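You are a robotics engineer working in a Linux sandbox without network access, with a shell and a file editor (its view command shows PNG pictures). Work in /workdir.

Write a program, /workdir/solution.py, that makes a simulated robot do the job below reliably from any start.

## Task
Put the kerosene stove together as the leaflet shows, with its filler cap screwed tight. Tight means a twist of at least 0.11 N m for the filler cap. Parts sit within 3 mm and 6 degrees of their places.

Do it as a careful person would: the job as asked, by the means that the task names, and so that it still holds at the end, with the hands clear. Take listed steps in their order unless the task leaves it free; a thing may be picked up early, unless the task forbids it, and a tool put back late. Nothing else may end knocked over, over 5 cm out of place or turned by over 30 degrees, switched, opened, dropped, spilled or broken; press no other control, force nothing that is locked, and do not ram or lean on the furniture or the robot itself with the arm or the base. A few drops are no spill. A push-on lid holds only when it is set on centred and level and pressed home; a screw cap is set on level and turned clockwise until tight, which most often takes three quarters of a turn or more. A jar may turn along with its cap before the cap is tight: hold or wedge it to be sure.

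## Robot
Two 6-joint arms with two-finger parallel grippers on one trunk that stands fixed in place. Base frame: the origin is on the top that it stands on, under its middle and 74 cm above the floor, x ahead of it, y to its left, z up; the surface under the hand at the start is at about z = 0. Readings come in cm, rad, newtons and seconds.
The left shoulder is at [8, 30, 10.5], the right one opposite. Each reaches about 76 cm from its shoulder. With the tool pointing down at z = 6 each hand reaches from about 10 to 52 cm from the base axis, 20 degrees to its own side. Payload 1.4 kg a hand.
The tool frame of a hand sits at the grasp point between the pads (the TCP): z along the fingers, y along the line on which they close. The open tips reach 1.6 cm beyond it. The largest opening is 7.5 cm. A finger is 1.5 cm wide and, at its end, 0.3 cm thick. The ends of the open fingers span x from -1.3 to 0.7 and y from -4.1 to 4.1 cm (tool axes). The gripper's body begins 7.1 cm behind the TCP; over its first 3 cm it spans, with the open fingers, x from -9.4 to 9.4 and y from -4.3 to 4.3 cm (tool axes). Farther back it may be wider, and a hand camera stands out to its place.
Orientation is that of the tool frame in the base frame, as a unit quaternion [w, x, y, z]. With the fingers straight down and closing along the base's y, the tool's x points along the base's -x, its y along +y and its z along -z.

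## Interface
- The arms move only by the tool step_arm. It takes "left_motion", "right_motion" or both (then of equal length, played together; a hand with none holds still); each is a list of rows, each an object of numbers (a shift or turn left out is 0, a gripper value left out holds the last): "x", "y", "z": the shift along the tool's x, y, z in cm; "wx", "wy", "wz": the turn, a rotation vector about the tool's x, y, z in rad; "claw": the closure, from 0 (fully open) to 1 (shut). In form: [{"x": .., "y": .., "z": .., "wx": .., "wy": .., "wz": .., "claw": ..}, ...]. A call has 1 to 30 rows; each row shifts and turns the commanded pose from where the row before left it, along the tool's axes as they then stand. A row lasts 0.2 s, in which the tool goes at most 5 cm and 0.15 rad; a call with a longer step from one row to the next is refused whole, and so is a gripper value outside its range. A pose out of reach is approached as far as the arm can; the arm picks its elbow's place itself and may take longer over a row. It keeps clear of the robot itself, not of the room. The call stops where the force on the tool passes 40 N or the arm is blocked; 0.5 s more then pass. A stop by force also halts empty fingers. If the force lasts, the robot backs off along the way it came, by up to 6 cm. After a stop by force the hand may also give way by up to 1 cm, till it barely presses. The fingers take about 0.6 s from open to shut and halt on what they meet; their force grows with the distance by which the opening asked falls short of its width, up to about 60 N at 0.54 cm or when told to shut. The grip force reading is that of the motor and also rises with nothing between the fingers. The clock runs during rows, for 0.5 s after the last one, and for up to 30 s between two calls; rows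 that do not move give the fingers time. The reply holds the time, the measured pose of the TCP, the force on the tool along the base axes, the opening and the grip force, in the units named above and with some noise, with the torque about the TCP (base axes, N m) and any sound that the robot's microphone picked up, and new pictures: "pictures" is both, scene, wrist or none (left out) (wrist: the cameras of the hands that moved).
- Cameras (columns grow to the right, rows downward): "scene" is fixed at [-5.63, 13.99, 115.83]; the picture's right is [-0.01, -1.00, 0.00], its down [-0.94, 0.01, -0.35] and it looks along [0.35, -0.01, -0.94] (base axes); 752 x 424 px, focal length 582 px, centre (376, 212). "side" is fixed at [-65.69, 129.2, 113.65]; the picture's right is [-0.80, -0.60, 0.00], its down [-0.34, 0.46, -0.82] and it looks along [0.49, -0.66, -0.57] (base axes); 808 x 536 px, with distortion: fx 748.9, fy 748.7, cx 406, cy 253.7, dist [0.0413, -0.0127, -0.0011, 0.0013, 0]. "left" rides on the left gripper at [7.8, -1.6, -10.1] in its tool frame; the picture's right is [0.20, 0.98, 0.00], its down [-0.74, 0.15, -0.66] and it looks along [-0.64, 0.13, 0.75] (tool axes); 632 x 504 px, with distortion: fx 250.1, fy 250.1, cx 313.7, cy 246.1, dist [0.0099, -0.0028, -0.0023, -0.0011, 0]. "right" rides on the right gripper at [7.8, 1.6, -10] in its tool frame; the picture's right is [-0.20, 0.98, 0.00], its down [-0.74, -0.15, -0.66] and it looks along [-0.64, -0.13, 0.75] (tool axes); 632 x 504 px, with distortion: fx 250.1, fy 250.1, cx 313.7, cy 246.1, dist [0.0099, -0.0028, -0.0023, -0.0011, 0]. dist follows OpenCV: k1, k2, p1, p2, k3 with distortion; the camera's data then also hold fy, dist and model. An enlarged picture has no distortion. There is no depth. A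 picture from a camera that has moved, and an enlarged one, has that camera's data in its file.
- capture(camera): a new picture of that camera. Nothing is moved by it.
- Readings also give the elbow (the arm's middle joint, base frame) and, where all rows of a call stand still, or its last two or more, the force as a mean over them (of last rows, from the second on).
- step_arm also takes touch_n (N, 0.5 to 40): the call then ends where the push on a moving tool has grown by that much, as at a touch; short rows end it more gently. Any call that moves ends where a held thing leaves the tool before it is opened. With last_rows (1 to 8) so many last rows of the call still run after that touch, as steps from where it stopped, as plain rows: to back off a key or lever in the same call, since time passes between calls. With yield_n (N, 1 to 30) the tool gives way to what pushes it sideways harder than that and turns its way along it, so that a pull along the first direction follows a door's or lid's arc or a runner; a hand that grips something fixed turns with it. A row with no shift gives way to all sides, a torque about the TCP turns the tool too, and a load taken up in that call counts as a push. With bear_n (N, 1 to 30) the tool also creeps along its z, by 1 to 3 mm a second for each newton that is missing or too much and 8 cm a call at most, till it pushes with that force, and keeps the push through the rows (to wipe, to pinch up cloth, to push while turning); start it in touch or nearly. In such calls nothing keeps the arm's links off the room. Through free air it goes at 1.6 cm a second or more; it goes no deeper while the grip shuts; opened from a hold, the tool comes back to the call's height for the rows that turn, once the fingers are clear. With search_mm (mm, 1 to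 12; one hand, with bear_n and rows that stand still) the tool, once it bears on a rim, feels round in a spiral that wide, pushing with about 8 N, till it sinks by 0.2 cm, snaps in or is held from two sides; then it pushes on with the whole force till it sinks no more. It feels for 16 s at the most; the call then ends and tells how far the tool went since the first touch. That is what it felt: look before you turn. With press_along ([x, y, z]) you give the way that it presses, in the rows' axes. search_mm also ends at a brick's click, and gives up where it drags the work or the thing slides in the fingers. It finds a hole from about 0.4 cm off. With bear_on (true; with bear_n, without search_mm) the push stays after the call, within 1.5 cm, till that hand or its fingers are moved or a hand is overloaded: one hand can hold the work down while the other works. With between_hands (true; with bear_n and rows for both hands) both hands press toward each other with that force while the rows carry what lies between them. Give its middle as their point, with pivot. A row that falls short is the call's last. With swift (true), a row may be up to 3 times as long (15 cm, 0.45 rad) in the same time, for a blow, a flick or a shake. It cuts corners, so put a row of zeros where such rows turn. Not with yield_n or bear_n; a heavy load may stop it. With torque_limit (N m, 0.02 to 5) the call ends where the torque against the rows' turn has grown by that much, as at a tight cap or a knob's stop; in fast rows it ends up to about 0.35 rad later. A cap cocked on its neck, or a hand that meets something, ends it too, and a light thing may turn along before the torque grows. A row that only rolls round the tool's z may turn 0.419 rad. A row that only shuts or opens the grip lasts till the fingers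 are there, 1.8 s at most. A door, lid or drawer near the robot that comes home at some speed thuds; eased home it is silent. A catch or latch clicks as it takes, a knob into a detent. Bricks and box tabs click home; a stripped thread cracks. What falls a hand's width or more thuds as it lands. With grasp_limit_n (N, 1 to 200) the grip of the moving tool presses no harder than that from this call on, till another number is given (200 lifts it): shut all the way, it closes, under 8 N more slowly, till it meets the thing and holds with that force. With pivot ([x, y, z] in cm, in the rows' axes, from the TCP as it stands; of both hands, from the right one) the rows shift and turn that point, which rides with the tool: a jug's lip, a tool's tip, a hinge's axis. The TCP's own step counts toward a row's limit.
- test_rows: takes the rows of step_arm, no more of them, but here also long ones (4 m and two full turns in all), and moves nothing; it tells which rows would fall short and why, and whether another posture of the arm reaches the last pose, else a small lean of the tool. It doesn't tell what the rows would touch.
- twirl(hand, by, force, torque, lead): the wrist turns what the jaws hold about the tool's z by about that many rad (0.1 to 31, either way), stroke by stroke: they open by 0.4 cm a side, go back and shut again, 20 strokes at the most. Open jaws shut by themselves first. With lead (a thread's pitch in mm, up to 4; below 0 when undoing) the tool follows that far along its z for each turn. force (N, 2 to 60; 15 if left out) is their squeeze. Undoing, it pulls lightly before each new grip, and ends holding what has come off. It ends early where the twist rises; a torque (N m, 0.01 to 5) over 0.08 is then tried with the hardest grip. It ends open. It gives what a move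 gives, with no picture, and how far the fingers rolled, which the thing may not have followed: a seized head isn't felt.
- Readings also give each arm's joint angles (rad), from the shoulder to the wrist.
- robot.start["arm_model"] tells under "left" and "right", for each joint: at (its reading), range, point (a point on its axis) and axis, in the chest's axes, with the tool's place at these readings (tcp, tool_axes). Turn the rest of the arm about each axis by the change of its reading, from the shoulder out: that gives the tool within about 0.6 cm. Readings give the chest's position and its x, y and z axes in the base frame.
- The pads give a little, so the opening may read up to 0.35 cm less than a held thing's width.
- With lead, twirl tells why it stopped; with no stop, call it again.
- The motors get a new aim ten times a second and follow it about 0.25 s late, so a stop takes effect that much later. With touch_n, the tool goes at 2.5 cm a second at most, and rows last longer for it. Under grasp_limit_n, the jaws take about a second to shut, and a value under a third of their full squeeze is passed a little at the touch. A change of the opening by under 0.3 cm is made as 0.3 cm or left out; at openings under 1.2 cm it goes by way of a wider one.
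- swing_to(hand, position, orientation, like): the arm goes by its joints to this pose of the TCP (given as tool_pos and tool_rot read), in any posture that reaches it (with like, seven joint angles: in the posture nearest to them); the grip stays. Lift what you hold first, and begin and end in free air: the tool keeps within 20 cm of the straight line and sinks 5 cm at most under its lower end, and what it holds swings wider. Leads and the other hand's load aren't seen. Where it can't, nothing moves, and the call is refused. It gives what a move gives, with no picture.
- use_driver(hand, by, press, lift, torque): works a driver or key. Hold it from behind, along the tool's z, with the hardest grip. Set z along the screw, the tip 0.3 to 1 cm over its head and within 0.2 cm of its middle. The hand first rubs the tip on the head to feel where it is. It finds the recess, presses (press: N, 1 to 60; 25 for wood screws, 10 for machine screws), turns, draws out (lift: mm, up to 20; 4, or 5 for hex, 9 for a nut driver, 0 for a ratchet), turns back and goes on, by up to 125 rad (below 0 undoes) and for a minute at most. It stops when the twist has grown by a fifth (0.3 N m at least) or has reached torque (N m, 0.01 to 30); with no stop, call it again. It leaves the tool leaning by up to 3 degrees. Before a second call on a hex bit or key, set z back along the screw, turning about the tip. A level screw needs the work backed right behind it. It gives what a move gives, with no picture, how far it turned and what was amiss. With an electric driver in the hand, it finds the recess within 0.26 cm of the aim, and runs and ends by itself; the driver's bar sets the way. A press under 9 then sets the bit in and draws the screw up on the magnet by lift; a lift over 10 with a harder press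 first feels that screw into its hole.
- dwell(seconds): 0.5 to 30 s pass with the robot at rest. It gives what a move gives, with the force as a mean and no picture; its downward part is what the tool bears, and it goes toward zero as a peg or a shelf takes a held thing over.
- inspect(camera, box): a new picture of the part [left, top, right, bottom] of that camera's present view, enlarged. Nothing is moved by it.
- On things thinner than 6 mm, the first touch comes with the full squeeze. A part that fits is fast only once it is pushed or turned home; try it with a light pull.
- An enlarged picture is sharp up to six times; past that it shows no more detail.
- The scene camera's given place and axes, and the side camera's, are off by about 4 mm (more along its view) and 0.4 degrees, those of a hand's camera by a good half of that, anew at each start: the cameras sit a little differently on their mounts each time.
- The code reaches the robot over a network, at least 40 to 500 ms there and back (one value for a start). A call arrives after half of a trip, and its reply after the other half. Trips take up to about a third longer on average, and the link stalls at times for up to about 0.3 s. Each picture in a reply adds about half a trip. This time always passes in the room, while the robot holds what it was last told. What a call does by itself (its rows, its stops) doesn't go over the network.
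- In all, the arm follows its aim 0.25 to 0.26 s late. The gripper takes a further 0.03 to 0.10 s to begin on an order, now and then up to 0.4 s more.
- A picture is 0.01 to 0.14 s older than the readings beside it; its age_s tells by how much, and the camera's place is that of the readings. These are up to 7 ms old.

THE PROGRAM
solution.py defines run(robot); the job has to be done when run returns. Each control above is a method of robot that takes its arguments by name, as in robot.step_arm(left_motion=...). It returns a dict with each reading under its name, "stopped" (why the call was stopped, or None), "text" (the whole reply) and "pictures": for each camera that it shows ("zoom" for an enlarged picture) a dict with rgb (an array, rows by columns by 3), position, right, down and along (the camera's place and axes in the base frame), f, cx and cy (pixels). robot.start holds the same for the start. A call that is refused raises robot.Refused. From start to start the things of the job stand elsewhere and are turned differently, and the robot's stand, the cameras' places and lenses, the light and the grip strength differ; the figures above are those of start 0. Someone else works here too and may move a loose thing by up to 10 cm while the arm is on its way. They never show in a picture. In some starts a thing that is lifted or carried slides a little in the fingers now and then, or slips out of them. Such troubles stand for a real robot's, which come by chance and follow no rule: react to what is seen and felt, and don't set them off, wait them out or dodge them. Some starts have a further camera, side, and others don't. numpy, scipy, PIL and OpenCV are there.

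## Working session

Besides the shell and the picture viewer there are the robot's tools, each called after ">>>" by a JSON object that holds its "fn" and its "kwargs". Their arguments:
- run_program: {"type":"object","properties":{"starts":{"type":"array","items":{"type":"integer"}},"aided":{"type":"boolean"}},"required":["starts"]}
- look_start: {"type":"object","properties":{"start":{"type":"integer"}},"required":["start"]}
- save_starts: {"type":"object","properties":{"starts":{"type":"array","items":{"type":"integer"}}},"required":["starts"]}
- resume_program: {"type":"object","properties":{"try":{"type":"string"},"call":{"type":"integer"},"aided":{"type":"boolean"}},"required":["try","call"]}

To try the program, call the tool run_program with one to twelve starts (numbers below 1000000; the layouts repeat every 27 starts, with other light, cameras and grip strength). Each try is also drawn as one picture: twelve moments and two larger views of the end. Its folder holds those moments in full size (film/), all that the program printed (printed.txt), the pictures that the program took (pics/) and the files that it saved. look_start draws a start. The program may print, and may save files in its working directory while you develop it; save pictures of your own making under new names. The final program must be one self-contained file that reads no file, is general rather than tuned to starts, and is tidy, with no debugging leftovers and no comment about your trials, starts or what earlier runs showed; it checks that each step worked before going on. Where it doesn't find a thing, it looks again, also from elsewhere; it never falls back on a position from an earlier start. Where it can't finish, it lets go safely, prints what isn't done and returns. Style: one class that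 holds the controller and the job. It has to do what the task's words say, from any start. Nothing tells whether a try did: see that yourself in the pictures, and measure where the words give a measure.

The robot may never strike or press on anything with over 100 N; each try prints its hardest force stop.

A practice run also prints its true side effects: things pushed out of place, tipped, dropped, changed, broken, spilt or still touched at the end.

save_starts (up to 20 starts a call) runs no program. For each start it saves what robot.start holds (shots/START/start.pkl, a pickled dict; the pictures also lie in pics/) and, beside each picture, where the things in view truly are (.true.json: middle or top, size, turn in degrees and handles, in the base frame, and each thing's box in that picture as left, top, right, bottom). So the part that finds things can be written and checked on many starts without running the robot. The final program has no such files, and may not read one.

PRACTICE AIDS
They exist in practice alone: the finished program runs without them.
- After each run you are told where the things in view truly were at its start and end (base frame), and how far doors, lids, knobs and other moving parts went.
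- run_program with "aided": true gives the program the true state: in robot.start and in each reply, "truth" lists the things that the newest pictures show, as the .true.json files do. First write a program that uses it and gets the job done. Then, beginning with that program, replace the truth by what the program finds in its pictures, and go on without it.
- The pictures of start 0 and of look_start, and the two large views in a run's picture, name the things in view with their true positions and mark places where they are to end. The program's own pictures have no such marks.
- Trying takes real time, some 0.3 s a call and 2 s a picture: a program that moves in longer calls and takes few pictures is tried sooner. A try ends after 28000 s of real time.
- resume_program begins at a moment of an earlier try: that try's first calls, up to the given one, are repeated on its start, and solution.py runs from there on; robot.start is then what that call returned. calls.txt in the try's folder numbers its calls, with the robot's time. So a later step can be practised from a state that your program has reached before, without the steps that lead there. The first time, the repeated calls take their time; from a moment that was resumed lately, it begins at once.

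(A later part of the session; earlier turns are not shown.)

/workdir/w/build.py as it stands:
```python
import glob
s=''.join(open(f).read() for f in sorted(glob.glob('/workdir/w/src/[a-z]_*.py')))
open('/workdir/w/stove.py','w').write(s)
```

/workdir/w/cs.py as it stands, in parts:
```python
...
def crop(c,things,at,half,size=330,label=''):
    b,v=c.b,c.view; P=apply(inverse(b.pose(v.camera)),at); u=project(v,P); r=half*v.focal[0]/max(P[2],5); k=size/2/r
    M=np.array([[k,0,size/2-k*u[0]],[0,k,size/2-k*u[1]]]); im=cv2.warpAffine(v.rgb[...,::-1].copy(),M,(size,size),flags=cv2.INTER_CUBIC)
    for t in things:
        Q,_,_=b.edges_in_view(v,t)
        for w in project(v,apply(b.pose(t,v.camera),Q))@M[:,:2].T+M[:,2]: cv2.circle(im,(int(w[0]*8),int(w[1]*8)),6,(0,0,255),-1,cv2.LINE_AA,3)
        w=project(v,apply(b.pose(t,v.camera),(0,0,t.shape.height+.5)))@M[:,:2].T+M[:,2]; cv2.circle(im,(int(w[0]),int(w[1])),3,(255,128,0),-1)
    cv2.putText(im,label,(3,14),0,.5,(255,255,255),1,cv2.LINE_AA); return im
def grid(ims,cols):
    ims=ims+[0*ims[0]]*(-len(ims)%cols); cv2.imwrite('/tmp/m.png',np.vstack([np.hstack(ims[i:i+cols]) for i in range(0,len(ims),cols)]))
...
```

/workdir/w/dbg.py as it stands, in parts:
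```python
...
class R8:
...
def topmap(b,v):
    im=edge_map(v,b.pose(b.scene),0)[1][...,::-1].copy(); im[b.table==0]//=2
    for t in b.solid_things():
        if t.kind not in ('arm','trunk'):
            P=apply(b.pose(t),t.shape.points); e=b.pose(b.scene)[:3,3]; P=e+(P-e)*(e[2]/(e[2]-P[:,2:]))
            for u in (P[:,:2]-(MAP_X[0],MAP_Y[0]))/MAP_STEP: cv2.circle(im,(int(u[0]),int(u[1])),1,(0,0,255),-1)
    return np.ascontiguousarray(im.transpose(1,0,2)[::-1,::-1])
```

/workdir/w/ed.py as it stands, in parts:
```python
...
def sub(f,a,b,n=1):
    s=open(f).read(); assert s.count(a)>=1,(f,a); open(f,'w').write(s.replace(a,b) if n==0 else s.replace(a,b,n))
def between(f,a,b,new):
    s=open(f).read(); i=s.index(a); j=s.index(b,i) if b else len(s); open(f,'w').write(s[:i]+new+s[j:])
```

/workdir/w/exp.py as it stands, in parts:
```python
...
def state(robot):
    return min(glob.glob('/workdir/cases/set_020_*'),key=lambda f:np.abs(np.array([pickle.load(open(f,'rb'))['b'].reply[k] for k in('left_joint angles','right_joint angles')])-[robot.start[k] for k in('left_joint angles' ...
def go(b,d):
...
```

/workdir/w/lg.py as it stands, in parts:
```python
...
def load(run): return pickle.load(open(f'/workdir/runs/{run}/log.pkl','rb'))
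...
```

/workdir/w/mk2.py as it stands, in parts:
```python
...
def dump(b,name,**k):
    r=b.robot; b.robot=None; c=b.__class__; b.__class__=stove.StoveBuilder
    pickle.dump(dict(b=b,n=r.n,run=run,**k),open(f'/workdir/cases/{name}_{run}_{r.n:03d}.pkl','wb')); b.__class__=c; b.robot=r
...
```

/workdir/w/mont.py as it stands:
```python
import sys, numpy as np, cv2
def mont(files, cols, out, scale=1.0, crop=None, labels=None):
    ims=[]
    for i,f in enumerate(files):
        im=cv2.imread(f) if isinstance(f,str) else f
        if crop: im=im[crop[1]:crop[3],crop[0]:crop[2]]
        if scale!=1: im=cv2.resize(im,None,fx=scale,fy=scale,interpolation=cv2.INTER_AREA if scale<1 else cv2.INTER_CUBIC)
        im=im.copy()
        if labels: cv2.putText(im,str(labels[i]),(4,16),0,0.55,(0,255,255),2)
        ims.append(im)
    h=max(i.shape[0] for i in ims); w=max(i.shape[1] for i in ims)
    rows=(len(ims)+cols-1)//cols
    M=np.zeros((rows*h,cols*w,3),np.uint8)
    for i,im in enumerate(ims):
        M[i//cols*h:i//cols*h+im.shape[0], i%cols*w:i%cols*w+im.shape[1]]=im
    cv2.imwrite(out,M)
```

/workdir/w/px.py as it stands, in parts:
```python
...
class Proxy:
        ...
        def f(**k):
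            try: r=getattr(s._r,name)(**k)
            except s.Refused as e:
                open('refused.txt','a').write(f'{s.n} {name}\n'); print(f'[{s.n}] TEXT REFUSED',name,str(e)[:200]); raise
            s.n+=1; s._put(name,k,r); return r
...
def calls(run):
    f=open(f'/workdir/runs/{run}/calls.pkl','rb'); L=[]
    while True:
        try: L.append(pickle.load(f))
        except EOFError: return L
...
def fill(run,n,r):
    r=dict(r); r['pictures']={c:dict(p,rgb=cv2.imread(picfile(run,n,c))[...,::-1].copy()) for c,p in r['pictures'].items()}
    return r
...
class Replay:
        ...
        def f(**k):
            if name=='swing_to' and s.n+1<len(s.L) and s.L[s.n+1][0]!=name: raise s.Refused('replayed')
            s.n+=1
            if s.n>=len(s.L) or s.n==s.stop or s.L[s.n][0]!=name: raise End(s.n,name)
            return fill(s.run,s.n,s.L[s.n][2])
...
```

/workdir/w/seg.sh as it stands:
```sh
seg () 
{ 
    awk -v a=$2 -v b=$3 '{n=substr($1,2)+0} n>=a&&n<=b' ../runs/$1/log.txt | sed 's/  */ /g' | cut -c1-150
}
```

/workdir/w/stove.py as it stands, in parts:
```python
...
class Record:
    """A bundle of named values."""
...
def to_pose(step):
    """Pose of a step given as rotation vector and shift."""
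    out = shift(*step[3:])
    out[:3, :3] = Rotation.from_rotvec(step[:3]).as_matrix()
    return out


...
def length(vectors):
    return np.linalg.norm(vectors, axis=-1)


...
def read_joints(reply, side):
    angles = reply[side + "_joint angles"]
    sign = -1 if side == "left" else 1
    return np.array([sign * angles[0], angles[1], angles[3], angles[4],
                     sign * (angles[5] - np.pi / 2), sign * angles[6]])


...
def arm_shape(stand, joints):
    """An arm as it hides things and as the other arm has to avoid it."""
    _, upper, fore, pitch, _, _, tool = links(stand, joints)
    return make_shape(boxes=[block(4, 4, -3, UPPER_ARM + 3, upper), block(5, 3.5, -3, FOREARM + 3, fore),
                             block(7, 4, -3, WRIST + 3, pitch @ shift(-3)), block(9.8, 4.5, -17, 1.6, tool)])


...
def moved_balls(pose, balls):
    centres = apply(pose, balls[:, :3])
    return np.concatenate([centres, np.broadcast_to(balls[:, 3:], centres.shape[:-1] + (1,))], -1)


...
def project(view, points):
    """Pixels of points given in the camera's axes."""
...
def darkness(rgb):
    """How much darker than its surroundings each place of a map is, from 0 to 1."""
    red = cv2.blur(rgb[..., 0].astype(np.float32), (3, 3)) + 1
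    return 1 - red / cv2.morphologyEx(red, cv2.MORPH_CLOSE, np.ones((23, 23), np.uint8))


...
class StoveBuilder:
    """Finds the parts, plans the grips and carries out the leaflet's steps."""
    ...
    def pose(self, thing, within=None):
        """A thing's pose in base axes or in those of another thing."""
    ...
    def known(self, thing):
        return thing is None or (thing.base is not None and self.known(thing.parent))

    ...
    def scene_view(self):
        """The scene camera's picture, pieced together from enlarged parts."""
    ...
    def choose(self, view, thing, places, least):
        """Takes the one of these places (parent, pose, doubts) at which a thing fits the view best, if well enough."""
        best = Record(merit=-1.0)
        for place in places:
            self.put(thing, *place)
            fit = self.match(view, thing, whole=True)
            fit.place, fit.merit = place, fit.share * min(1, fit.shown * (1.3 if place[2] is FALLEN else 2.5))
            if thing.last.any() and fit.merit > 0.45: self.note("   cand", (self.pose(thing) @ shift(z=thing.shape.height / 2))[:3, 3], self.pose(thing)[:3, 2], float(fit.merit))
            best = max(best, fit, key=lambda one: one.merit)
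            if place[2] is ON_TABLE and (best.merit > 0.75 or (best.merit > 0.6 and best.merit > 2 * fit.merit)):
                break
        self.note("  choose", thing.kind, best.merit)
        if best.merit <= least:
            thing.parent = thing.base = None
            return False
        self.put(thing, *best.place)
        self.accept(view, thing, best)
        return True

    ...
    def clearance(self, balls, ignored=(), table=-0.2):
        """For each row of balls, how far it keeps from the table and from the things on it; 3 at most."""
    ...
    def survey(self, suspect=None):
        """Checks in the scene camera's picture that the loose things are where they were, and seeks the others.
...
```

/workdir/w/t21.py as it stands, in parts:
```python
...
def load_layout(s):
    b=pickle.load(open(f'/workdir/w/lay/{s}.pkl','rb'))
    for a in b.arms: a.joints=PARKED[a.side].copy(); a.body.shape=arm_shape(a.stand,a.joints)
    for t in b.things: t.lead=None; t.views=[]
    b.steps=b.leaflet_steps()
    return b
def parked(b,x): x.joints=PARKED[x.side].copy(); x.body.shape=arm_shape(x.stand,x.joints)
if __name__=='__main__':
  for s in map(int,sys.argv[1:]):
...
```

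```bash
cd /workdir/w; sed -n 470,748p src/a_base.py
```

```text
    for x, y, inner, outer, z0, z1 in shape.solids:
        for radius, z in product(levels(inner, outer) if outer - inner > 2 else [outer], levels(z0, z1)):
            angles = np.linspace(0, 2 * np.pi, int(2 * np.pi * radius / spacing) + 2)[1:]
            points.append(np.c_[(*polar(radius, angles), 0 * angles)] + (x, y, z))
    points = np.vstack(points)
    return np.c_[points, np.full(len(points), 0.2)]


def moved_balls(pose, balls):
    centres = apply(pose, balls[:, :3])
    return np.concatenate([centres, np.broadcast_to(balls[:, 3:], centres.shape[:-1] + (1,))], -1)


def arm_balls(stand, joints, in_hand):
    """Balls in base axes that cover an arm and what is in its hand, for each of these postures."""
    _, upper, fore, pitch, _, _, tool = links(stand, joints)
    return np.concatenate([moved_balls(tool, in_hand), moved_balls(pitch, WRIST_BALLS),
                           moved_balls(fore, FOREARM_BALLS), moved_balls(upper, UPPER_ARM_BALLS)], -2)


def body_gap(stand, joints, in_hand):
    """How far an arm keeps from the guarded room around the body, and its hand from its own upper arm."""
    _, upper, *_, tool = links(stand, joints)
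    balls = arm_balls(stand, joints, in_hand[:HAND_BALLS])[..., :-len(UPPER_ARM_BALLS), :]
    gaps = distance_to(GUARDED, balls[..., :3].reshape(-1, 3)).reshape(balls.shape[:-1]) - balls[..., 3]
    near, axis = apply(inverse(upper) @ tool, in_hand[:, :3]), np.array([-3.6, 0, 25.5])
    along = np.clip(near @ axis / (axis @ axis), 0, 1)[..., None] * axis
    return np.minimum(gaps.min(-1), (length(near - along) - in_hand[:, 3] - 4.45).min(-1))


FINGER_SECTIONS = ((1.45, -0.55, 0.3), (1.0, -0.95, 0.4), (0.45, -1.45, 0.5), (-0.2, -2.1, 0.58), (-0.95, -2.75, 0.68),
                   (-1.8, -3.5, 0.9), (-2.8, -4.5, 1.25), (-4.0, -5.7, 1.7), (-5.3, -8.0, 2.2), (-6.8, -9.7, 2.5))
WRIST_BALLS = np.array([(0, 0, 0, 3.5), (-4.5, 0, 3, 3), (-3.5, 0, WRIST, 3.3), (-7, 0, WRIST, 3.5)])
FOREARM_BALLS = np.array([(-0.08 * (FOREARM - z), 0, z, 4.2) for z in (0, 5, 10, 15, 20)])
UPPER_ARM_BALLS = np.array([(0, 0, z, 3.5) for z in (14, 18, 22)])
HAND_BALLS = len(hand_balls(0))


# ---------------------------------------------------------------- pictures

def camera_pose(picture):
    u, _, v = np.linalg.svd(np.c_[picture["right"], picture["down"], picture["along"]])
    pose = shift(*picture["position"])
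    pose[:3, :3] = u @ v
    return pose


def make_view(picture, camera):
    return Record(rgb=picture["rgb"], camera=camera, dist=picture.get("dist"),
                  blocked=np.zeros(picture["rgb"].shape[:2], bool),
                  focal=np.array([picture["f"], picture.get("fy", picture["f"])], float),
                  centre=np.array([picture["cx"], picture["cy"]], float) - 0.5)


def project(view, points):
    """Pixels of points given in the camera's axes."""
    flat = points[..., :2] / np.maximum(points[..., 2:], 1e-3)
    if view.dist is not None:
        k1, k2, p1, p2 = view.dist[:4]
        x, y = flat[..., 0], flat[..., 1]
        square = np.minimum(x * x + y * y, 4)
        gain = 1 + k1 * square + k2 * square ** 2
        flat = np.stack([x * gain + 2 * p1 * x * y + p2 * (square + 2 * x * x),
                         y * gain + p1 * (square + 2 * y * y) + 2 * p2 * x * y], -1)
    return view.centre + view.focal * flat


def pick_pixels(image, pixels):
    """Image values at an array of rows of pixels."""
    return cv2.remap(image, pixels.astype(np.float32), None, cv2.INTER_LINEAR)


def channel_mean(image):
    return (image[..., 0] + image[..., 1] + image[..., 2]) / 3


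def gradients(rgb):
    """Colour gradients along columns and rows, relative to the brightness nearby."""
    image = cv2.GaussianBlur(rgb.astype(np.float32), (0, 0), 0.9)
    level = cv2.blur(channel_mean(image), (31, 31))[..., None] + 25
    return cv2.Sobel(image, -1, 1, 0, scale=1 / 8) / level, cv2.Sobel(image, -1, 0, 1, scale=1 / 8) / level


def edge_field(gx, gy, faint=0.03):
    """Direction of the edges as a doubled angle, of length one at a clear edge."""
    xx, xy, yy = channel_mean(gx * gx), channel_mean(gx * gy), channel_mean(gy * gy)
    return np.dstack([xx - yy, 2 * xy]) / (xx + yy + faint ** 2)[..., None]


def doubled(normals):
    return np.stack([normals[..., 0] ** 2 - normals[..., 1] ** 2, 2 * normals[..., 0] * normals[..., 1]], -1)


def edge_geometry(view, pose, points, tangents):
    """Pixels and normals of edge points, and how the pixels move with a small step of the pose."""
    pixels = project(view, apply(pose, points))
    moves = np.stack([project(view, apply(pose, points + 1e-3 * axis)) - pixels for axis in np.eye(3)], -1) * 1e3
    along = np.einsum("nij,nj->ni", moves, tangents)
    normals = np.c_[-along[:, 1], along[:, 0]] / (length(along)[:, None] + 1e-9)
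    return pixels, normals, np.concatenate([np.cross(points[:, None], moves), moves], -1)


def nearest_edges(grads, pixels, normals, reach):
    """Offset along each normal to the best edge within reach, and that edge's weight."""
    offsets = np.arange(-np.ceil(2 * reach) - 1, np.ceil(2 * reach) + 2) / 2
    line = pixels[:, None] + offsets[:, None] * normals[:, None]
    aside = np.c_[normals[:, 1], -normals[:, 0]][:, None]
    gx, gy = (sum(pick_pixels(grad, line + k * aside) for k in (-1.2, 0, 1.2)) / 3 for grad in grads)
    across = np.sqrt(channel_mean((gx * normals[:, None, :1] + gy * normals[:, None, 1:]) ** 2))
    whole = np.sqrt(channel_mean(gx * gx + gy * gy))
    middle = across[:, 1:-1]
    peak = (middle >= across[:, :-2]) & (middle > across[:, 2:]) & (middle > 0.012) & (middle > 0.85 * whole[:, 1:-1])
    merit = peak * np.sqrt(middle) * np.exp(-(offsets[1:-1] / reach) ** 2)
    best, rows = merit.argmax(1) + 1, np.arange(len(pixels))
    before, at, after = (across[rows, best + k] for k in (-1, 0, 1))
    found = merit.max(1) > 0
    offset = offsets[best] + 0.25 * (before - after) / np.minimum(before - 2 * at + after, -1e-9)
    return np.where(found, offset, 0), found * np.minimum(at / 0.04, 1)


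def search_step(field, pixels, normals, moves, spread):
    """The step of a pose, drawn from its covariance, that lays its outline best on the edges."""
    every = slice(None, None, len(pixels) // 250 + 1)
    pixels, wanted, moves = pixels[every], doubled(normals[every]).astype(np.float32), moves[every]
    root = np.linalg.cholesky(spread)
    scale = np.sqrt(((moves @ root) ** 2).sum((1, 2)).mean())
    slopes = np.concatenate([moves @ root, pixels[..., None]], -1).transpose(1, 0, 2).astype(np.float32)
    random = np.random.default_rng(0)
    draws = random.normal(size=(int(np.clip(30 * scale ** 2, 300, 5000)), 6)) * 1.4
    for blur in [b for b in (5.0, 3.0) if scale > 2 * b] + [2.0, 1.3, 0.8, 0.8]:
        spots = slopes @ np.c_[draws, np.ones(len(draws))].T.astype(np.float32)
        found = cv2.remap(cv2.GaussianBlur(field, (0, 0), blur), spots[0], spots[1], cv2.INTER_LINEAR)
        merit = (wanted[:, 0] @ found[..., 0] + wanted[:, 1] @ found[..., 1]) / len(wanted)
        best = draws[np.argsort(0.002 * (draws ** 2).sum(1) - merit)[:16]]
        draws = np.vstack([best, np.repeat(best, 40, 0) + random.normal(size=(640, 6)) * min(0.6, blur / scale)])
    return root @ best[0]


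def match_outline(view, pose, spread, points, tangents):
    """Fits edge points to a view, starting from a pose in camera axes with the given covariance.

    Returns the step to the best pose, the information gained and the share of points on an edge.
    """
    pixels, normals, moves = edge_geometry(view, pose, points, tangents)
    doubt = np.sqrt(np.einsum("nij,jk,nik->n", moves, spread, moves).mean())
    margin = 3.5 * doubt + 25
    low = np.maximum(pixels.min(0) - margin, 0).astype(int)
    high = (pixels.max(0) + margin).astype(int)
    grads = gradients(view.rgb[low[1]:high[1], low[0]:high[0]])
    step = search_step(edge_field(*grads), pixels - low, normals, moves, spread) if doubt > 1 else np.zeros(6)
    prior = np.linalg.inv(spread)
    for reach in (3.5, 2.5, 2.0, 1.5, 1.5):
        pixels, normals, moves = edge_geometry(view, pose @ to_pose(step), points, tangents)
        offset, strength = nearest_edges(grads, pixels - low, normals, reach)
        slopes = np.einsum("ni,nij->nj", normals, moves)
        change = np.zeros(6)
        for _ in range(4):
            weight = strength / (1 + ((offset - slopes @ change) / (0.35 * reach)) ** 2)
            information = slopes.T @ (slopes * weight[:, None])
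            change = np.linalg.solve(information + prior, slopes.T @ (weight * offset) - prior @ step)
        step = step + change
    share = np.mean(np.sqrt(strength) * (abs(offset - slopes @ change) < 0.9))
    return Record(step=step, information=information, share=share, surprise=step @ prior @ step, count=len(points))


def silhouette(view, bodies):
    """The pixels that convex bodies cover; their corners are given in camera axes."""
    mask = np.zeros(view.rgb.shape[:2], np.uint8)
    for body in bodies:
        if (body[:, 2] > 0.1 * length(body)).all():
            cv2.fillConvexPoly(mask, cv2.convexHull(project(view, body).round().astype(np.int32)), 1)
    return cv2.dilate(mask, np.ones((5, 5), np.uint8)) > 0


def finger_mask(view, tool, opening):
    """The pixels that the gripper covers; the tool's pose is given in camera axes."""
    bodies = [[(x, y, z) for x in (-9.7, 1.3) for y in (-10, 10) for z in (-5.7, -7.5)]]
    for side, levels in product((-1, 1), (((1.7, -0.8, 0.35), (-1.2, -3.2, 0.8)), ((-1.2, -3.2, 0.8), (-6, -7.5, 2.9)))):
        bodies.append([(x, side * (opening / 2 + y), z) for z, back, thick in levels for x in (back, 0.85)
                       for y in (0, thick)])
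    return silhouette(view, [apply(tool, body) for body in bodies])


def in_picture(view, pixels, border=4):
    size = np.array(view.rgb.shape[1::-1])
    spots = np.clip(pixels.round(), 0, size - 1).astype(int)
    return ((pixels > border) & (pixels < size - 1 - border)).all(-1) & ~view.blocked[spots[..., 1], spots[..., 0]]


def metal_hues(rgb, wood):
    """How much each pixel has the hue of steel and that of brass, from 0 to 1; wood are pixels of the bare table."""
    hues = -np.diff(np.log(cv2.GaussianBlur(rgb.astype(np.float32), (0, 0), 1.3) + 6))
    red, yellow = cv2.split(hues - np.median(pick_pixels(hues, wood[None])[0], 0))
    return np.clip(np.dstack([(np.minimum(-red, -yellow) - 0.07) / 0.1 * (red > -0.7),
                              (yellow - 0.1) / 0.15 * (red > -0.4)]), 0, 1)


MAP_STEP = 0.3
MAP_X, MAP_Y = np.arange(-18, 90, MAP_STEP), np.arange(-96, 96, MAP_STEP)
MAP_PLACES = np.dstack(np.meshgrid(MAP_X, MAP_Y))


def from_above(view, pose, height):
    """A view's picture as a map of the level at this height, at twice the maps' resolution."""
    x, y = np.meshgrid(*(np.linspace(axis[0] - MAP_STEP / 4, axis[-1] + MAP_STEP / 4, len(axis) // 4)
                         for axis in (MAP_X, MAP_Y)))
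    size = 2 * len(MAP_X), 2 * len(MAP_Y)
    points = apply(inverse(pose), np.dstack([x, y, np.full_like(x, height)]))
    pixels = np.where(points[..., 2:] > 0.5 * length(points[..., :2])[..., None], project(view, points), -1e5)
    grid = np.dstack(np.meshgrid(*(np.linspace(0, coarse - 1, fine) for coarse, fine in zip(x.shape[::-1], size))))
    pixels = pick_pixels(pixels.astype(np.float32), grid)
    return pick_pixels(view.rgb, pixels), cv2.erode(pick_pixels(np.uint8(~view.blocked), pixels), np.ones((7, 7), np.uint8))


def to_map(image):
    return cv2.resize(image, (len(MAP_X), len(MAP_Y)), interpolation=cv2.INTER_AREA)


def edge_map(view, pose, height):
    """Edge field and colours of a view as seen from above."""
    rgb, seen = from_above(view, pose, height)
    return to_map(edge_field(*gradients(rgb)) * seen[..., None]), to_map(rgb)


def level_merit(field, points, tangents, yaw):
    """How well a level outline, turned by yaw, lies on the edges at each place of an edge map."""
    spots = np.round(apply(turn(2, yaw), points)[:, :2] / MAP_STEP).astype(int)
    half, (rows, columns) = abs(spots).max(), field.shape[:2]
    planes = cv2.split(cv2.copyMakeBorder(field, half, half, half, half, cv2.BORDER_CONSTANT))
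    merit = np.zeros((rows, columns), np.float32)
    for (x, y), weights in zip(spots + half, doubled(apply(turn(2, yaw + np.pi / 2), tangents)) / len(points)):
        for plane, weight in zip(planes, weights):
            cv2.scaleAdd(plane[y:y + rows, x:x + columns], weight, merit, merit)
    return merit


def turning_merit(layers, turns):
    """Maps of the best merit of an outline's levels over these turns, and of that turn."""
    best, yaws = np.zeros((2, len(MAP_Y), len(MAP_X)), np.float32)
    for yaw in turns:
        merit = sum(level_merit(*layer, yaw) for layer in layers) / len(layers)
        yaws[merit > best] = yaw
        best = np.maximum(best, merit)
    return best, yaws


def darkness(rgb):
    """How much darker than its surroundings each place of a map is, from 0 to 1."""
    red = cv2.blur(rgb[..., 0].astype(np.float32), (3, 3)) + 1
    return 1 - red / cv2.morphologyEx(red, cv2.MORPH_CLOSE, np.ones((23, 23), np.uint8))


def best_turn(view, camera, pose, points, tangents):
    """Turns the pose of a round thing until its holes and sockets lie on edges."""
    seen = inverse(camera) @ pose
    pixels = project(view, apply(seen, points))
    low, high = np.maximum(pixels.min(0) - 20, 0).astype(int), np.maximum(pixels.max(0) + 20, 20).astype(int)
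    low = np.minimum(low, np.array(view.rgb.shape[1::-1]) - 20)
    field = cv2.GaussianBlur(edge_field(*gradients(view.rgb[low[1]:high[1], low[0]:high[0]])), (0, 0), 1)

    def merit(yaw):
        pixels, normals, _ = edge_geometry(view, seen @ turn(2, yaw), points[::2], tangents[::2])
        return (pick_pixels(field, (pixels - low)[None])[0] * doubled(normals)).sum()

    return pose @ turn(2, max(np.radians(np.arange(-180, 180, 1.5)), key=merit))


def peaks(merit, yaws, count, apart=1.5):
    """The highest peaks of a merit map, as poses on the table."""
    size = int(2 * apart / MAP_STEP) | 1
    rows, columns = np.nonzero((merit >= cv2.dilate(merit, np.ones((size, size), np.uint8))) & (merit > 0.03))
    order = np.argsort(-merit[rows, columns])[:count]
    return [planar(MAP_X[j], MAP_Y[i], yaws[i, j]) for i, j in zip(rows[order], columns[order])]


def paint(mask, points, value):
    """Fills the hull of points of the table in a map."""
    spots = np.round((points[:, :2] - (MAP_X[0], MAP_Y[0])) / MAP_STEP).astype(np.int32)
    cv2.fillConvexPoly(mask, cv2.convexHull(spots), value)
```

```bash
cd /workdir/w; cat > t82.py <<'E'
"""first survey of every run against the layout's consensus. usage: t82.py part parts [runs..]"""
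from dbg import *
from t21 import load_layout
import io,contextlib
def builder(run,k=0):
    L=calls(run); i=[n for n,c in enumerate(L) if c[0]=='capture' and c[1]['camera']=='scene'][k]; last=L[i][2]
    L2=[(c[0],c[1],fill(run,n,c[2])) for n,c in enumerate(L[:i+10]) if n==0 or n>=i]
    b=StoveBuilder(R8(L2)); r=[c[2] for c in L[:i] if 'left_joint angles' in c[2]][-1]
    for a in b.arms: a.joints=read_joints(r,a.side); a.body.shape=arm_shape(a.stand,a.joints)
    return b
RUNS=[f.split('/')[-2] for f in sorted(glob.glob('/workdir/runs/0*_start*/stove_used.py')) if f.split('/')[3][:3] not in ('015','016','021','022','023')]
if __name__=='__main__':
  for run in (sys.argv[3:] or RUNS)[int(sys.argv[1])::int(sys.argv[2])]:
    try: b=builder(run)
    except Exception as e: print(run,'skip',repr(e)); continue
    ref=load_layout(int(run.split('start')[1])%27); o=io.StringIO(); t0=time.time()
    with contextlib.redirect_stdout(o): b.survey()
    ms=[l.split()[-1] for l in o.getvalue().split('\n') if 'choose support' in l or 'choose cap' in l or 'choose spreader' in l]
    out=[]; used=[]
    for t in b.loose:
        if t.parent: continue
        if not b.known(t): out.append('none:'+t.kind); continue
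        d,r=min(((length(b.pose(t)[:2,3]-ref.pose(r)[:2,3]),r) for r in ref.loose if r.kind==t.kind and r not in used),key=lambda x:x[0])
        if d>2.8: out.append(f'FALSE:{t.kind}{b.pose(t)[:2,3].round(0)}')
        else: used.append(r)
    print(run,'%.0fs'%(time.time()-t0),' '.join(ms),*out,flush=True)
E
(python3 t82.py 0 2 > /tmp/a0.txt 2>&1 &); timeout 560 python3 t82.py 1 2 > /tmp/a1.txt 2>&1; sleep 5; cat /tmp/a0.txt /tmp/a1.txt | wc -l; cat /tmp/a0.txt /tmp/a1.txt | grep -E "none|FALSE|skip|Error" | sort
```

```text
72
012_start11 skip KeyError(0)
012_start16 skip KeyError(0)
012_start17 skip KeyError(0)
012_start18 skip KeyError(0)
012_start22 skip KeyError(0)
012_start24 skip KeyError(0)
012_start3 skip KeyError(0)
012_start5 skip KeyError(0)
014_start0 skip KeyError(0)
014_start1 skip KeyError(0)
014_start13 skip KeyError(0)
014_start14 skip KeyError(0)
014_start16 skip KeyError(0)
014_start2 skip KeyError(0)
014_start26 skip KeyError(0)
014_start3 skip KeyError(0)
014_start4 skip KeyError(0)
014_start5 skip KeyError(0)
014_start6 skip KeyError(0)
014_start7 skip KeyError(0)
017_start13 skip KeyError(0)
017_start16 skip KeyError(0)
017_start2 skip KeyError(0)
017_start26 skip KeyError(0)
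017_start27 skip KeyError(0)
017_start28 skip KeyError(0)
017_start30 skip KeyError(0)
017_start34 skip KeyError(0)
017_start47 skip KeyError(0)
017_start5 skip KeyError(0)
017_start52 skip KeyError(0)
017_start6 skip KeyError(0)
020_start10 8s 0.74 0.89 0.8 0.75 0.84 FALSE:support[16. 11.]
024_start54 9s 0.87 0.88 0.73 0.71 0.7 FALSE:support[ 5. 50.] FALSE:support[ 1. 29.]
024_start56 9s 0.47 0.94 0.77 0.81 0.73 none:spreader
024_start61 9s 0.89 0.89 0.81 0.81 0.38 none:support
024_start64 8s 0.8 0.75 0.75 0.69 0.69 FALSE:support[17. 12.]
```

```bash
cd /workdir/w; cat /tmp/a0.txt /tmp/a1.txt | grep -v skip | sed 's/.*start//' | awk '{print $1%27}' | sort -n | uniq -c | awk '{printf "%s:%s ",$2,$1}'; echo; ls /workdir/runs/008_start*/ | head -12; for d in 008 009 010 011 012 013 014 017; do echo $d $(ls /workdir/runs/${d}_start*/pics 2>/dev/null | grep -c png) $(ls -d /workdir/runs/${d}_start* | sed 's/.*start//' | tr '\n' ' '); done; ls lay | wc -l; ls /workdir/shots | wc -l
```

```text
0:2 1:1 2:2 3:3 4:3 5:2 6:1 7:2 8:1 9:3 10:2 11:3 13:1 14:1 16:1 17:1 18:2 20:1 21:1 22:2 23:1 24:2 25:2 
/workdir/runs/008_start0/:
calls.txt
film.png
log.pkl
printed.txt
solution.py

/workdir/runs/008_start10/:
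calls.txt
film.png
log.pkl
printed.txt
008 0 0 10 12 19 2 20 21 23 6
009 0 12 21
010 0 0 1 11 13 14 15 3 4 5 7 8 9
011 0 11 3 5
012 0 11 16 17 18 22 24 3 5
013 0 0 22 3 5
014 0 0 1 13 14 16 2 26 3 4 5 6 7
017 0 13 16 2 26 27 28 30 34 47 5 52 6
27
40
```

```bash
cd /workdir/w; . ./seg.sh; f(){ seg $1 $2 $3 | grep -v "see \(drum\|wide\|narrow\|spreader\|leg\|tank\)\|check" | sed 's/True share//; s/shown//; s/rank/r/' | cut -c1-110; echo; }; f 024_start55 440 472; f 024_start65 478 516
```

```text
[440] see support  0.78  0.64 sur 2 r 0 [-0.01 -0.02 0.03 1.31 -0.58 0.32]
[440] see support  0.68  1.00 sur 2 r 0 [ 0.02 0.01 0.02 0.09 -0.07 0.51]
[441] miss [ 0.08 0.03 -0.02 -0.11 1.79 0.42]
[442] miss [-0.01 0.02 0.02 -0.94 0.38 0.84]
[443] width 1.12 59.2 astray [-0.01 0.03 -0.02 0.06 0.72 -1.1 ]
[444] lifted 1.5 2.37 1.12
[446] see plate  0.65  0.81 sur 4 r 0 [ 0.02 -0.01 -0.03 -0.44 -0.05 -0.06]
[446] see support  0.50  0.37 sur 3 r 0 [-0.06 0.01 -0.04 -0.26 -0.47 -0.69]
[448] see plate  0.70  0.70 sur 3 r 0 [-0. -0.01 -0.02 -0.37 -0.53 -0.31]
[448] see support  0.84  0.45 sur 8 r 1 [ 0.03 -0.25 0.16 -4.54 -0.23 -1.51]
[448] miss [-0.06 0.25 -0.15 2.81 1.02 -0.7 ]
[449] miss [ 0.01 0.17 -0.05 -2.72 0.47 -1.6 ]
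[450] miss [-0.04 0.06 -0.01 0.04 -0.84 -0.43]
[451] miss [-0.01 0.04 0.05 -0.16 -0.26 -0.49]
[452] dip [ 0.08 0.28 0.02 -6.21 1.65 -8.24] F [-0.6, -0.8, 5.3]
[453] WRIGGLE [ 0.05 0.34 -0.03 -1.31 0.79 -7.86] F [2.4, -0.4, 3.2]
[454] dip [ 0.06 0.45 0.02 -4.05 1.73 -8.05] F [-1.7, 0.7, 3.3]
[456] see plate  0.69  0.71 sur 3 r 0 [ 0.01 -0.01 -0.03 -0.38 -0.1 0.03]
[456] see support  0.77  0.46 sur 1 r 0 [ 0.02 0.02 -0.01 0.11 -0.06 -0.06]
[456] miss [ 0.07 0.51 0.04 -4.46 2.41 -3.09]
[457] miss [-0.01 0.1 -0.03 -1.74 0.18 -1.47]
[458] miss [-0.03 0.06 -0.03 -0.7 -0.09 -0.64]
[459] dip [ 0.08 0.31 -0.1 -6.17 1.67 -8.53] F [-1.7, 0.1, 4.8]
[460] WRIGGLE [ 0.09 0.42 -0.13 -0.73 0.36 -8.2 ] F [1.6, -0.1, 4.0]
[461] dip [ 0.03 0.51 -0.1 -3.57 0.59 -7.56] F [-1.1, 0.8, 4.5]
[463] see plate  0.70  0.71 sur 10 r 0 [ 0.05 -0.03 -0.01 0.05 1.64 0.6 ]
[463] see support  0.80  0.46 sur 1 r 0 [ 0.01 0.01 -0.01 0.09 -0.03 0.01]
[465] WATCH [ 2.77 -23.33 18.53]
[466] see plate  0.74  0.70 sur 6 r 0 [ 0.09 -0.02 -0.02 -0.39 -1. -0.36]
[466] see support  0.68  0.41 sur 21 r 0 [-0. -0.37 0.01 6.72 -0.07 -1.72]
[467] see plate  0.80  0.25 sur 3 r 0 [ 0.02 -0.02 -0.04 0.05 -0.01 -0.11]
[467] see support  0.77  0.61 sur 11 r 0 [-0.02 0.27 0.04 0.06 -0.59 0.42]
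[469] miss [ 0.05 0.56 -0.1 -9.5 1.67 -0.75]
[470] miss [-0.08 0.08 -0.07 -0.26 -0.31 0.87]
[471] dip [-0.09 -0.23 -0.13 0.95 0.47 -0.24] F [-0.6, 0.9, 3.0]
[472] dip [-0.11 -0.22 -0.06 0.58 0.37 -0.39] F [0.0, -0.4, 3.4]

[480] see support  0.83  1.00 sur 5 r 0 [ 0.01 -0.07 -0.01 2.39 -0.07 1.07]
[480] see support  0.83  1.00 sur 0 r 0 [ 0. 0.01 -0.01 0.05 -0.12 0.12]
[481] miss [ 0.07 -0.02 -0.06 2.72 -0.19 -0.7 ]
[482] miss [ 0.03 -0.01 -0.08 0.64 -0.17 0.87]
[483] width 4.33 59.6 astray [ 0.07 -0.01 0.04 -0.01 -0.16 -1.08]
[484] lifted 1.5 2.03 4.33
[487] see plate  0.78  0.54 sur 2 r 0 [-0.02 -0.01 0.04 0.82 -0.24 0.11]
[487] see support  0.75  0.71 sur 1 r 0 [ 0. 0.01 -0.04 0.05 0.06 0.52]
[489] see plate  0.78  0.29 sur 6 r 0 [-0.04 0.03 0.01 -0.64 -0.42 -0.81]
[489] see support  0.85  0.73 sur 2 r 0 [-0.04 -0.02 -0.03 0.12 -0.51 0.15]
[489] miss [ 0.05 -0.01 0.11 3.25 2.24 -3.98]
[490] miss [-0.01 -0.05 -0.05 1.34 0.37 -0.68]
[491] miss [-0.09 -0.08 -0.05 -0.33 -0.57 2.34]
[492] dip [-0. 0.14 0.07 -5.06 1.86 -8.21] F [1.9, -0.5, 5.7]
[493] WRIGGLE [ 0.02 0.21 0.05 -1.36 0.89 -8.05] F [1.3, 0.1, 1.2]
[494] dip [ 0.05 0.27 0.04 -3.39 1.45 -8.02] F [-2.8, 0.3, 2.4]
[496] see plate  0.74  0.28 sur 2 r 0 [ 0.02 -0.01 0.02 0.25 0.56 0.66]
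[496] see support  0.84  0.73 sur 1 r 0 [ 0.02 -0.01 -0.02 0.03 0.2 0.04]
[496] miss [ 0.03 0.21 0.06 -3.77 1.57 1.33]
[497] miss [-0.01 0.11 -0.05 -1.34 1.15 2.04]
[498] miss [-0.03 0.06 -0.08 -0.1 0.63 2.64]
[499] miss [-0.07 0.12 0.01 2.2 -0.28 -1.03]
[500] miss [-0.08 0.06 -0.04 1.17 -0.43 1.14]
[501] miss [-0.07 0.06 -0.05 -0.57 0.05 1.49]
[502] dip [-0.01 0.04 -0.11 -2.75 1.23 -7.92] F [0.3, -0.8, 5.8]
[503] WRIGGLE [-0.03 0.06 -0.17 0.41 0.11 -8. ] F [4.4, -0.4, 4.0]
[504] dip [-0.02 0.14 0. -1.85 2.08 -8.15] F [-2.4, 1.3, 1.3]
[506] see plate  0.71  0.31 sur 2 r 0 [-0.01 0. -0.01 0.96 -0.43 0.26]
[506] see support  0.82  0.73 sur 0 r 0 [ 0. -0.01 -0.01 0.05 -0.13 0.03]
[508] WATCH [ 1.17 -23.02 13.87]
[509] see plate  0.69  0.55 sur 4 r 0 [-0. -0.03 -0.03 -0.68 0.09 1.4 ]
[509] see support  0.78  0.30 sur 5 r 0 [ 0.26 -0. 0.02 -0.05 3.31 -0.79]
[510] see plate  0.62  0.20 sur 1 r 0 [ 0.01 -0.02 -0.01 0.04 0.16 0.03]
[510] see support  0.78  0.37 sur 2 r 0 [-0.28 0.01 0.03 -0.05 -0.15 -0.05]
[512] miss [-0.07 0.07 0.01 -4.61 2.21 -0.99]
[513] miss [-0.11 -0.01 -0.14 0.48 -0.08 0.36]
[514] dip [-0.17 -0.18 0.04 -0.59 1.35 -2.43] F [-2.5, 0.3, -1.4]
[515] dip [-0.18 -0.18 0.05 -2.62 1.61 0.62] F [1.8, -0.6, 6.6]
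```

```bash
cd /workdir/w; cat > t83.py <<'E'
import re,sys,glob,numpy as np,collections
D=collections.defaultdict(list); np.set_printoptions(precision=1,suppress=True,linewidth=200)
for run in sys.argv[1:]:
  for f in sorted(glob.glob(f'/workdir/runs/{run}_start*/log.txt')):
    for l in open(f):
        if '=====' in l: kind=l.split()[2]; relay='RELAY' in l; dips=0; w=0
        if '] dip' in l: dips+=1
        if 'WATCH' in l: w+=1
        if '  see ' in l and 'share' in l: share=float(l.split('share')[1].split()[0])
        if 'seated' in l and not relay:
            v=np.array([float(x) for x in re.search(r'seated \[(.*?)\]',l)[1].split()])
            D[kind].append((np.hypot(*v[:2])*100,np.linalg.norm(v[3:]),float(l.split()[-2]),'True' in l,share*100,dips,w,f.split('/')[3]+l.split()[0]))
for k,v in D.items():
    a=np.array([x[:7] for x in v],float); p=lambda i,q:np.percentile(a[:,i],q)
    print(k,len(a),'tilt',p(0,(50,90,100)),'off',p(1,(50,90,100)),'felt',p(2,(0,50,90,100)),'unseen',int((a[:,3]==0).sum()),'share',p(4,(0,10,50)),'dips',p(5,(50,90,100)),'watch',int((a[:,6]>0).sum()))
    print('   odd:',[(x[7],*np.round(x[:3],1).tolist(),x[3]) for x in v if x[0]>50 or x[1]>2.5 or x[2]>2.5 or not x[3]][:8])
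E
python3 t83.py 017 024
```

```text
cap 24 tilt [28.1 33.2 34. ] off [0.9 1.  1.6] felt [-1.8 -0.5  0.   0.1] unseen 0 share [72.  80.1 91. ] dips [1. 1. 2.] watch 0
   odd: []
wick 192 tilt [ 5.1 10.  42.7] off [0.3 0.5 1.4] felt [-0.7  0.4  1.1  2.2] unseen 0 share [38. 50. 61.] dips [1. 1. 3.] watch 1
   odd: []
drum 24 tilt [ 5.7  9.2 10.3] off [1.  1.3 1.6] felt [-0.6  1.2  2.   2.7] unseen 0 share [58.  66.3 72. ] dips [2. 2. 4.] watch 4
   odd: [('024_start54[317]', 7.3, 0.6, 2.7, True)]
wide 24 tilt [3.  4.1 6.7] off [0.8 1.2 1.3] felt [0.3 1.2 2.3 2.6] unseen 0 share [74.  76.  81.5] dips [2. 2. 4.] watch 2
   odd: [('017_start13[311]', 3.2, 0.9, 2.6, True), ('024_start64[295]', 2.8, 0.8, 2.6, True)]
narrow 24 tilt [3.8 7.5 8.5] off [0.7 0.9 1. ] felt [-0.3  0.5  1.1  2. ] unseen 0 share [75.  79.  83.5] dips [1. 1. 1.] watch 0
   odd: []
spreader 24 tilt [3.2 5.3 8.1] off [0.5 0.7 0.8] felt [-0.6 -0.1  0.5  1. ] unseen 0 share [66.  74.3 79.5] dips [1. 1. 2.] watch 0
   odd: []
leg 69 tilt [ 9.8 16.7 20.1] off [0.6 0.9 1.1] felt [-1.1  0.3  1.1  2.1] unseen 0 share [59.  70.6 80. ] dips [1. 1. 5.] watch 7
   odd: []
plate 21 tilt [2.8 4.2 5.1] off [0.8 1.2 1.4] felt [-2.3 -0.5 -0.   0.1] unseen 0 share [69. 74. 77.] dips [1. 1. 2.] watch 1
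   odd: []
support 58 tilt [13.6 25.1 98. ] off [0.7 1.  4.2] felt [-3.1 -0.2  0.9  2.5] unseen 1 share [ 8.  54.7 66. ] dips [ 3.  6. 11.] watch 24
   odd: [('017_start6[665]', 0.0, 0.0, 2.2, False), ('024_start59[598]', 2.2, 0.7, 2.5, True), ('024_start64[499]', 98.0, 4.2, -2.3, True), ('024_start64[591]', 25.0, 3.0, -0.4, True)]
```

```bash
cd /workdir/w; cp -r src src_024; cat ed.py; python3 - <<'E'
from ed import *
between(A,'def darkness(rgb):','def best_turn','''def blots(rgb):
    """How much less like wood than its surroundings each place of a map is, from 0 to 1; faint blots count as none."""
    warmth = cv2.blur(np.maximum(rgb[..., 0].astype(np.float32) - rgb[..., 2], 0), (3, 3))
    around = cv2.morphologyEx(warmth, cv2.MORPH_CLOSE, np.ones((23, 23), np.uint8))
    contrast = (around - warmth) / (around + 30)
    return contrast * (contrast > 0.3)


''')
s=open(B).read(); s=s.replace('darkness(rgb)','blots(rgb)'); open(B,'w').write(s)
sub(A,'''    pixels = np.where(points[..., 2:] > 0.5 * length(points[..., :2])[..., None], project(view, points), -1e5)
''','''    well_seen = (points[..., 2] > 0.5 * length(points[..., :2])) & (pose[2, 3] > 0.35 * length(points))
    pixels = np.where(well_seen[..., None], project(view, points), -1e5)
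''')
sub(B,'''            if thing.last.any() and fit.merit > 0.45:''','''            if fit.merit and thing.kind == "support":
                middle = moved_balls(self.pose(thing) @ to_pose(fit.step), np.array([(0, 0, thing.shape.height / 2, 0.3)]))
                fit.merit *= self.clearance(middle, [thing]) > 0
            if thing.last.any() and fit.merit > 0.45:''')
E
grep -n "def between" -A6 ed.py; python3 build.py; grep -n "def blots" -B2 -A10 stove.py
python3 - <<'E'
s=open('/workdir/w/t82.py').read()
s=s.replace("    with contextlib.redirect_stdout(o): b.survey()\n","""    v=b.scene_view(); b.scene_view=lambda:v
    with contextlib.redirect_stdout(o): b.survey()
    from cs import crop
    c=Record(b=b,view=v); os.makedirs('/tmp/sup',exist_ok=True)
    cv2.imwrite(f"/tmp/sup/{int(run.split('start')[1])%27:02d}_{run}.png",np.hstack([crop(c,[t],b.pose(t)[:3,3]+(0,0,1.8),5,100,run[1:3]+run[9:] if t is b.supports[0] else '') if b.known(t) else np.zeros((100,100,3),np.uint8) for t in b.supports]))
    del b.scene_view; b.robot=None; b.reply=None; pickle.dump(b,open(f'/tmp/sup/{run}.pkl','wb'))
""").replace("print(run,'skip',repr(e)); ","")
open('/workdir/w/t82.py','w').write(s)
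E
(python3 t82.py 0 2 > /tmp/a0.txt 2>&1 &); timeout 560 python3 t82.py 1 2 > /tmp/a1.txt 2>&1; sleep 15; cat /tmp/a0.txt /tmp/a1.txt | wc -l; cat /tmp/a0.txt /tmp/a1.txt | grep -E "none|FALSE|skip|Error" | sort; python3 -c "
from cs import *
grid([cv2.imread(f) for f in sorted(glob.glob('/tmp/sup/*.png'))],5)"
```

```text
A,B,C,D,E=[f'/workdir/w/src/{n}.py' for n in('a_base','b_est','c_motion','d_plan','e_job')]
def sub(f,a,b,n=1):
    s=open(f).read(); assert s.count(a)>=1,(f,a); open(f,'w').write(s.replace(a,b) if n==0 else s.replace(a,b,n))
def between(f,a,b,new):
    s=open(f).read(); i=s.index(a); j=s.index(b,i) if b else len(s); open(f,'w').write(s[:i]+new+s[j:])
4:def between(f,a,b,new):
5-    s=open(f).read(); i=s.index(a); j=s.index(b,i) if b else len(s); open(f,'w').write(s[:i]+new+s[j:])
715-
716-
717:def blots(rgb):
718-    """How much less like wood than its surroundings each place of a map is, from 0 to 1; faint blots count as none."""
719-    warmth = cv2.blur(np.maximum(rgb[..., 0].astype(np.float32) - rgb[..., 2], 0), (3, 3))
720-    around = cv2.morphologyEx(warmth, cv2.MORPH_CLOSE, np.ones((23, 23), np.uint8))
721-    contrast = (around - warmth) / (around + 30)
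722-    return contrast * (contrast > 0.3)
723-
724-
725-def best_turn(view, camera, pose, points, tangents):
726-    """Turns the pose of a round thing until its holes and sockets lie on edges."""
727-    seen = inverse(camera) @ pose
40
020_start0 10s 0.88 0.86 0.75 0.67 0.26 none:support
020_start10 8s 0.74 0.89 0.8 0.81 0.76 FALSE:support[15. 12.]
024_start54 11s 0.87 0.88 0.73 0.7 0.63 FALSE:support[ 5. 50.]
024_start56 9s 0.47 0.94 0.77 0.82 0.73 none:spreader
024_start61 8s 0.89 0.89 0.82 0.82 0.36 none:support
024_start62 9s 0.94 0.82 0.81 0.79 0.29 none:support
024_start64 7s 0.8 0.75 0.8 0.75 0.62 FALSE:support[17. 12.]
```

View /tmp/m.png

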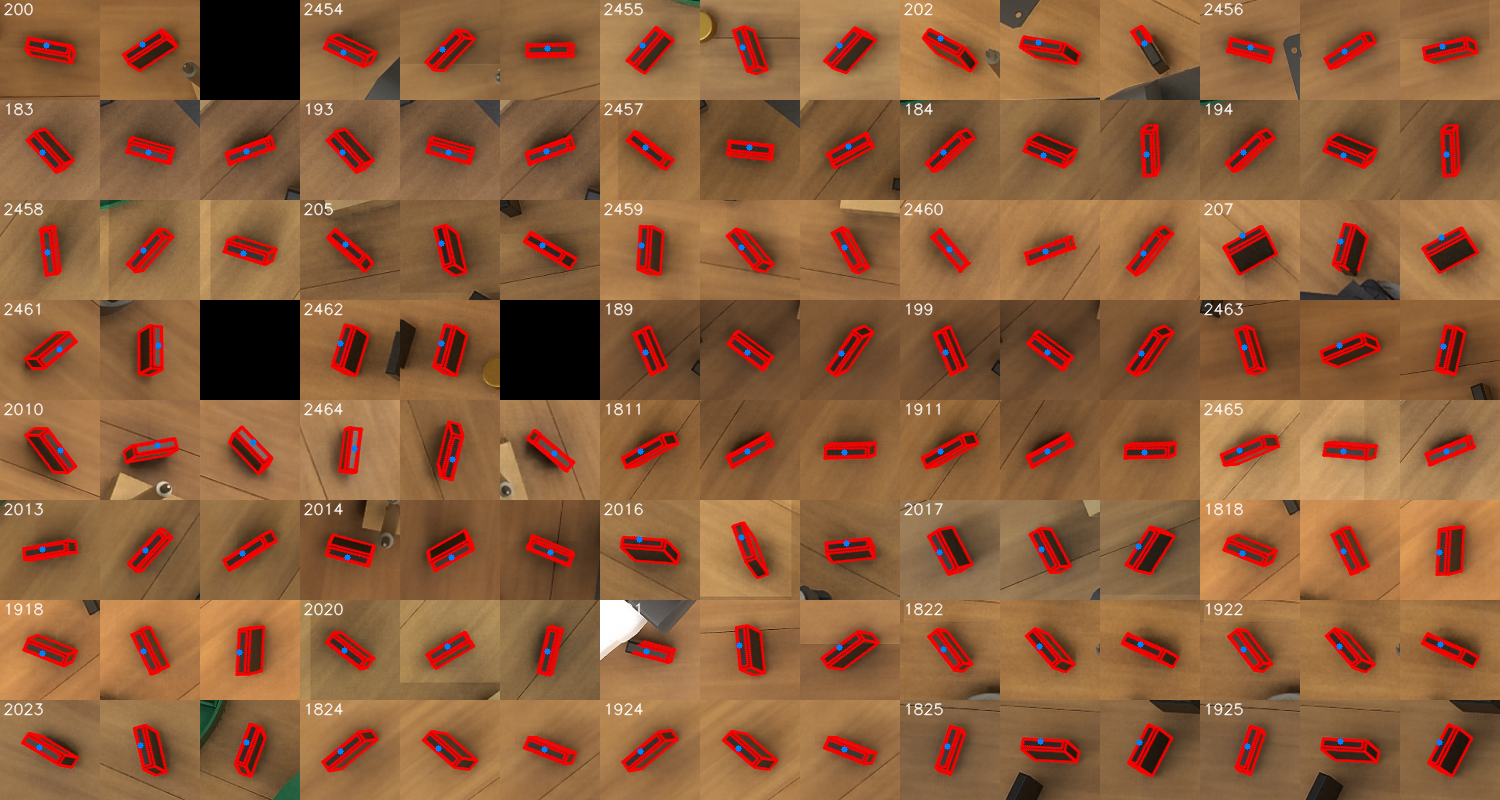

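```bash
cd /workdir/w; cat > t84.py <<'E'
from t82 import *
from cs import grid
ims=[]
for f in sorted(glob.glob('/tmp/sup/*.pkl')):
    run=f[9:-4]
    if run[:3]=='019': continue
    b0=builder(run); v=b0.scene_view(); b=pickle.load(open(f,'rb')); v.camera=b.scene
    im=topmap(b,v); m=np.ascontiguousarray(b.table.T[::-1,::-1]); cv2.drawContours(im,cv2.findContours(m,0,1)[0],-1,(255,255,0),3)
    im=cv2.resize(im,(320,180),interpolation=cv2.INTER_AREA); cv2.putText(im,run[9:],(3,14),0,.5,(255,255,255),1); ims.append(im)
grid(ims,5)
E
python3 t84.py; python3 - <<'E'
import json,glob,numpy as np
for s in range(13):
    o=[]
    for k in (s,s+27):
        t=json.load(open(glob.glob(f'/workdir/shots/{k}/pics/*scene*.true.json')[0])); t=t if isinstance(t,list) else t.get('things',t)
        P={x['name']:x for x in t}; 
        try: o.append((np.array(P['stove tank']['centre'][:2]),P['stove tank']['yaw']))
        except Exception as e: o.append((np.zeros(2),0))
    print(s,(o[1][0]-o[0][0]).round(1),round(o[1][1]-o[0][1],1),end=' | ')
E
```

```text
0 [0. 0.] 0.0 | 1 [0. 0.] 0.0 | 2 [0. 0.] 0.0 | 3 [0. 0.] 0.0 | 4 [0. 0.] 0.0 | 5 [0. 0.] 0.0 | 6 [0. 0.] 0.0 | 7 [0. 0.] 0.0 | 8 [0. 0.] 0.0 | 9 [0. 0.] 0.0 | 10 [0. 0.] 0.0 | 11 [0. 0.] 0.0 | 12 [0. 0.] 0.0 | 
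```

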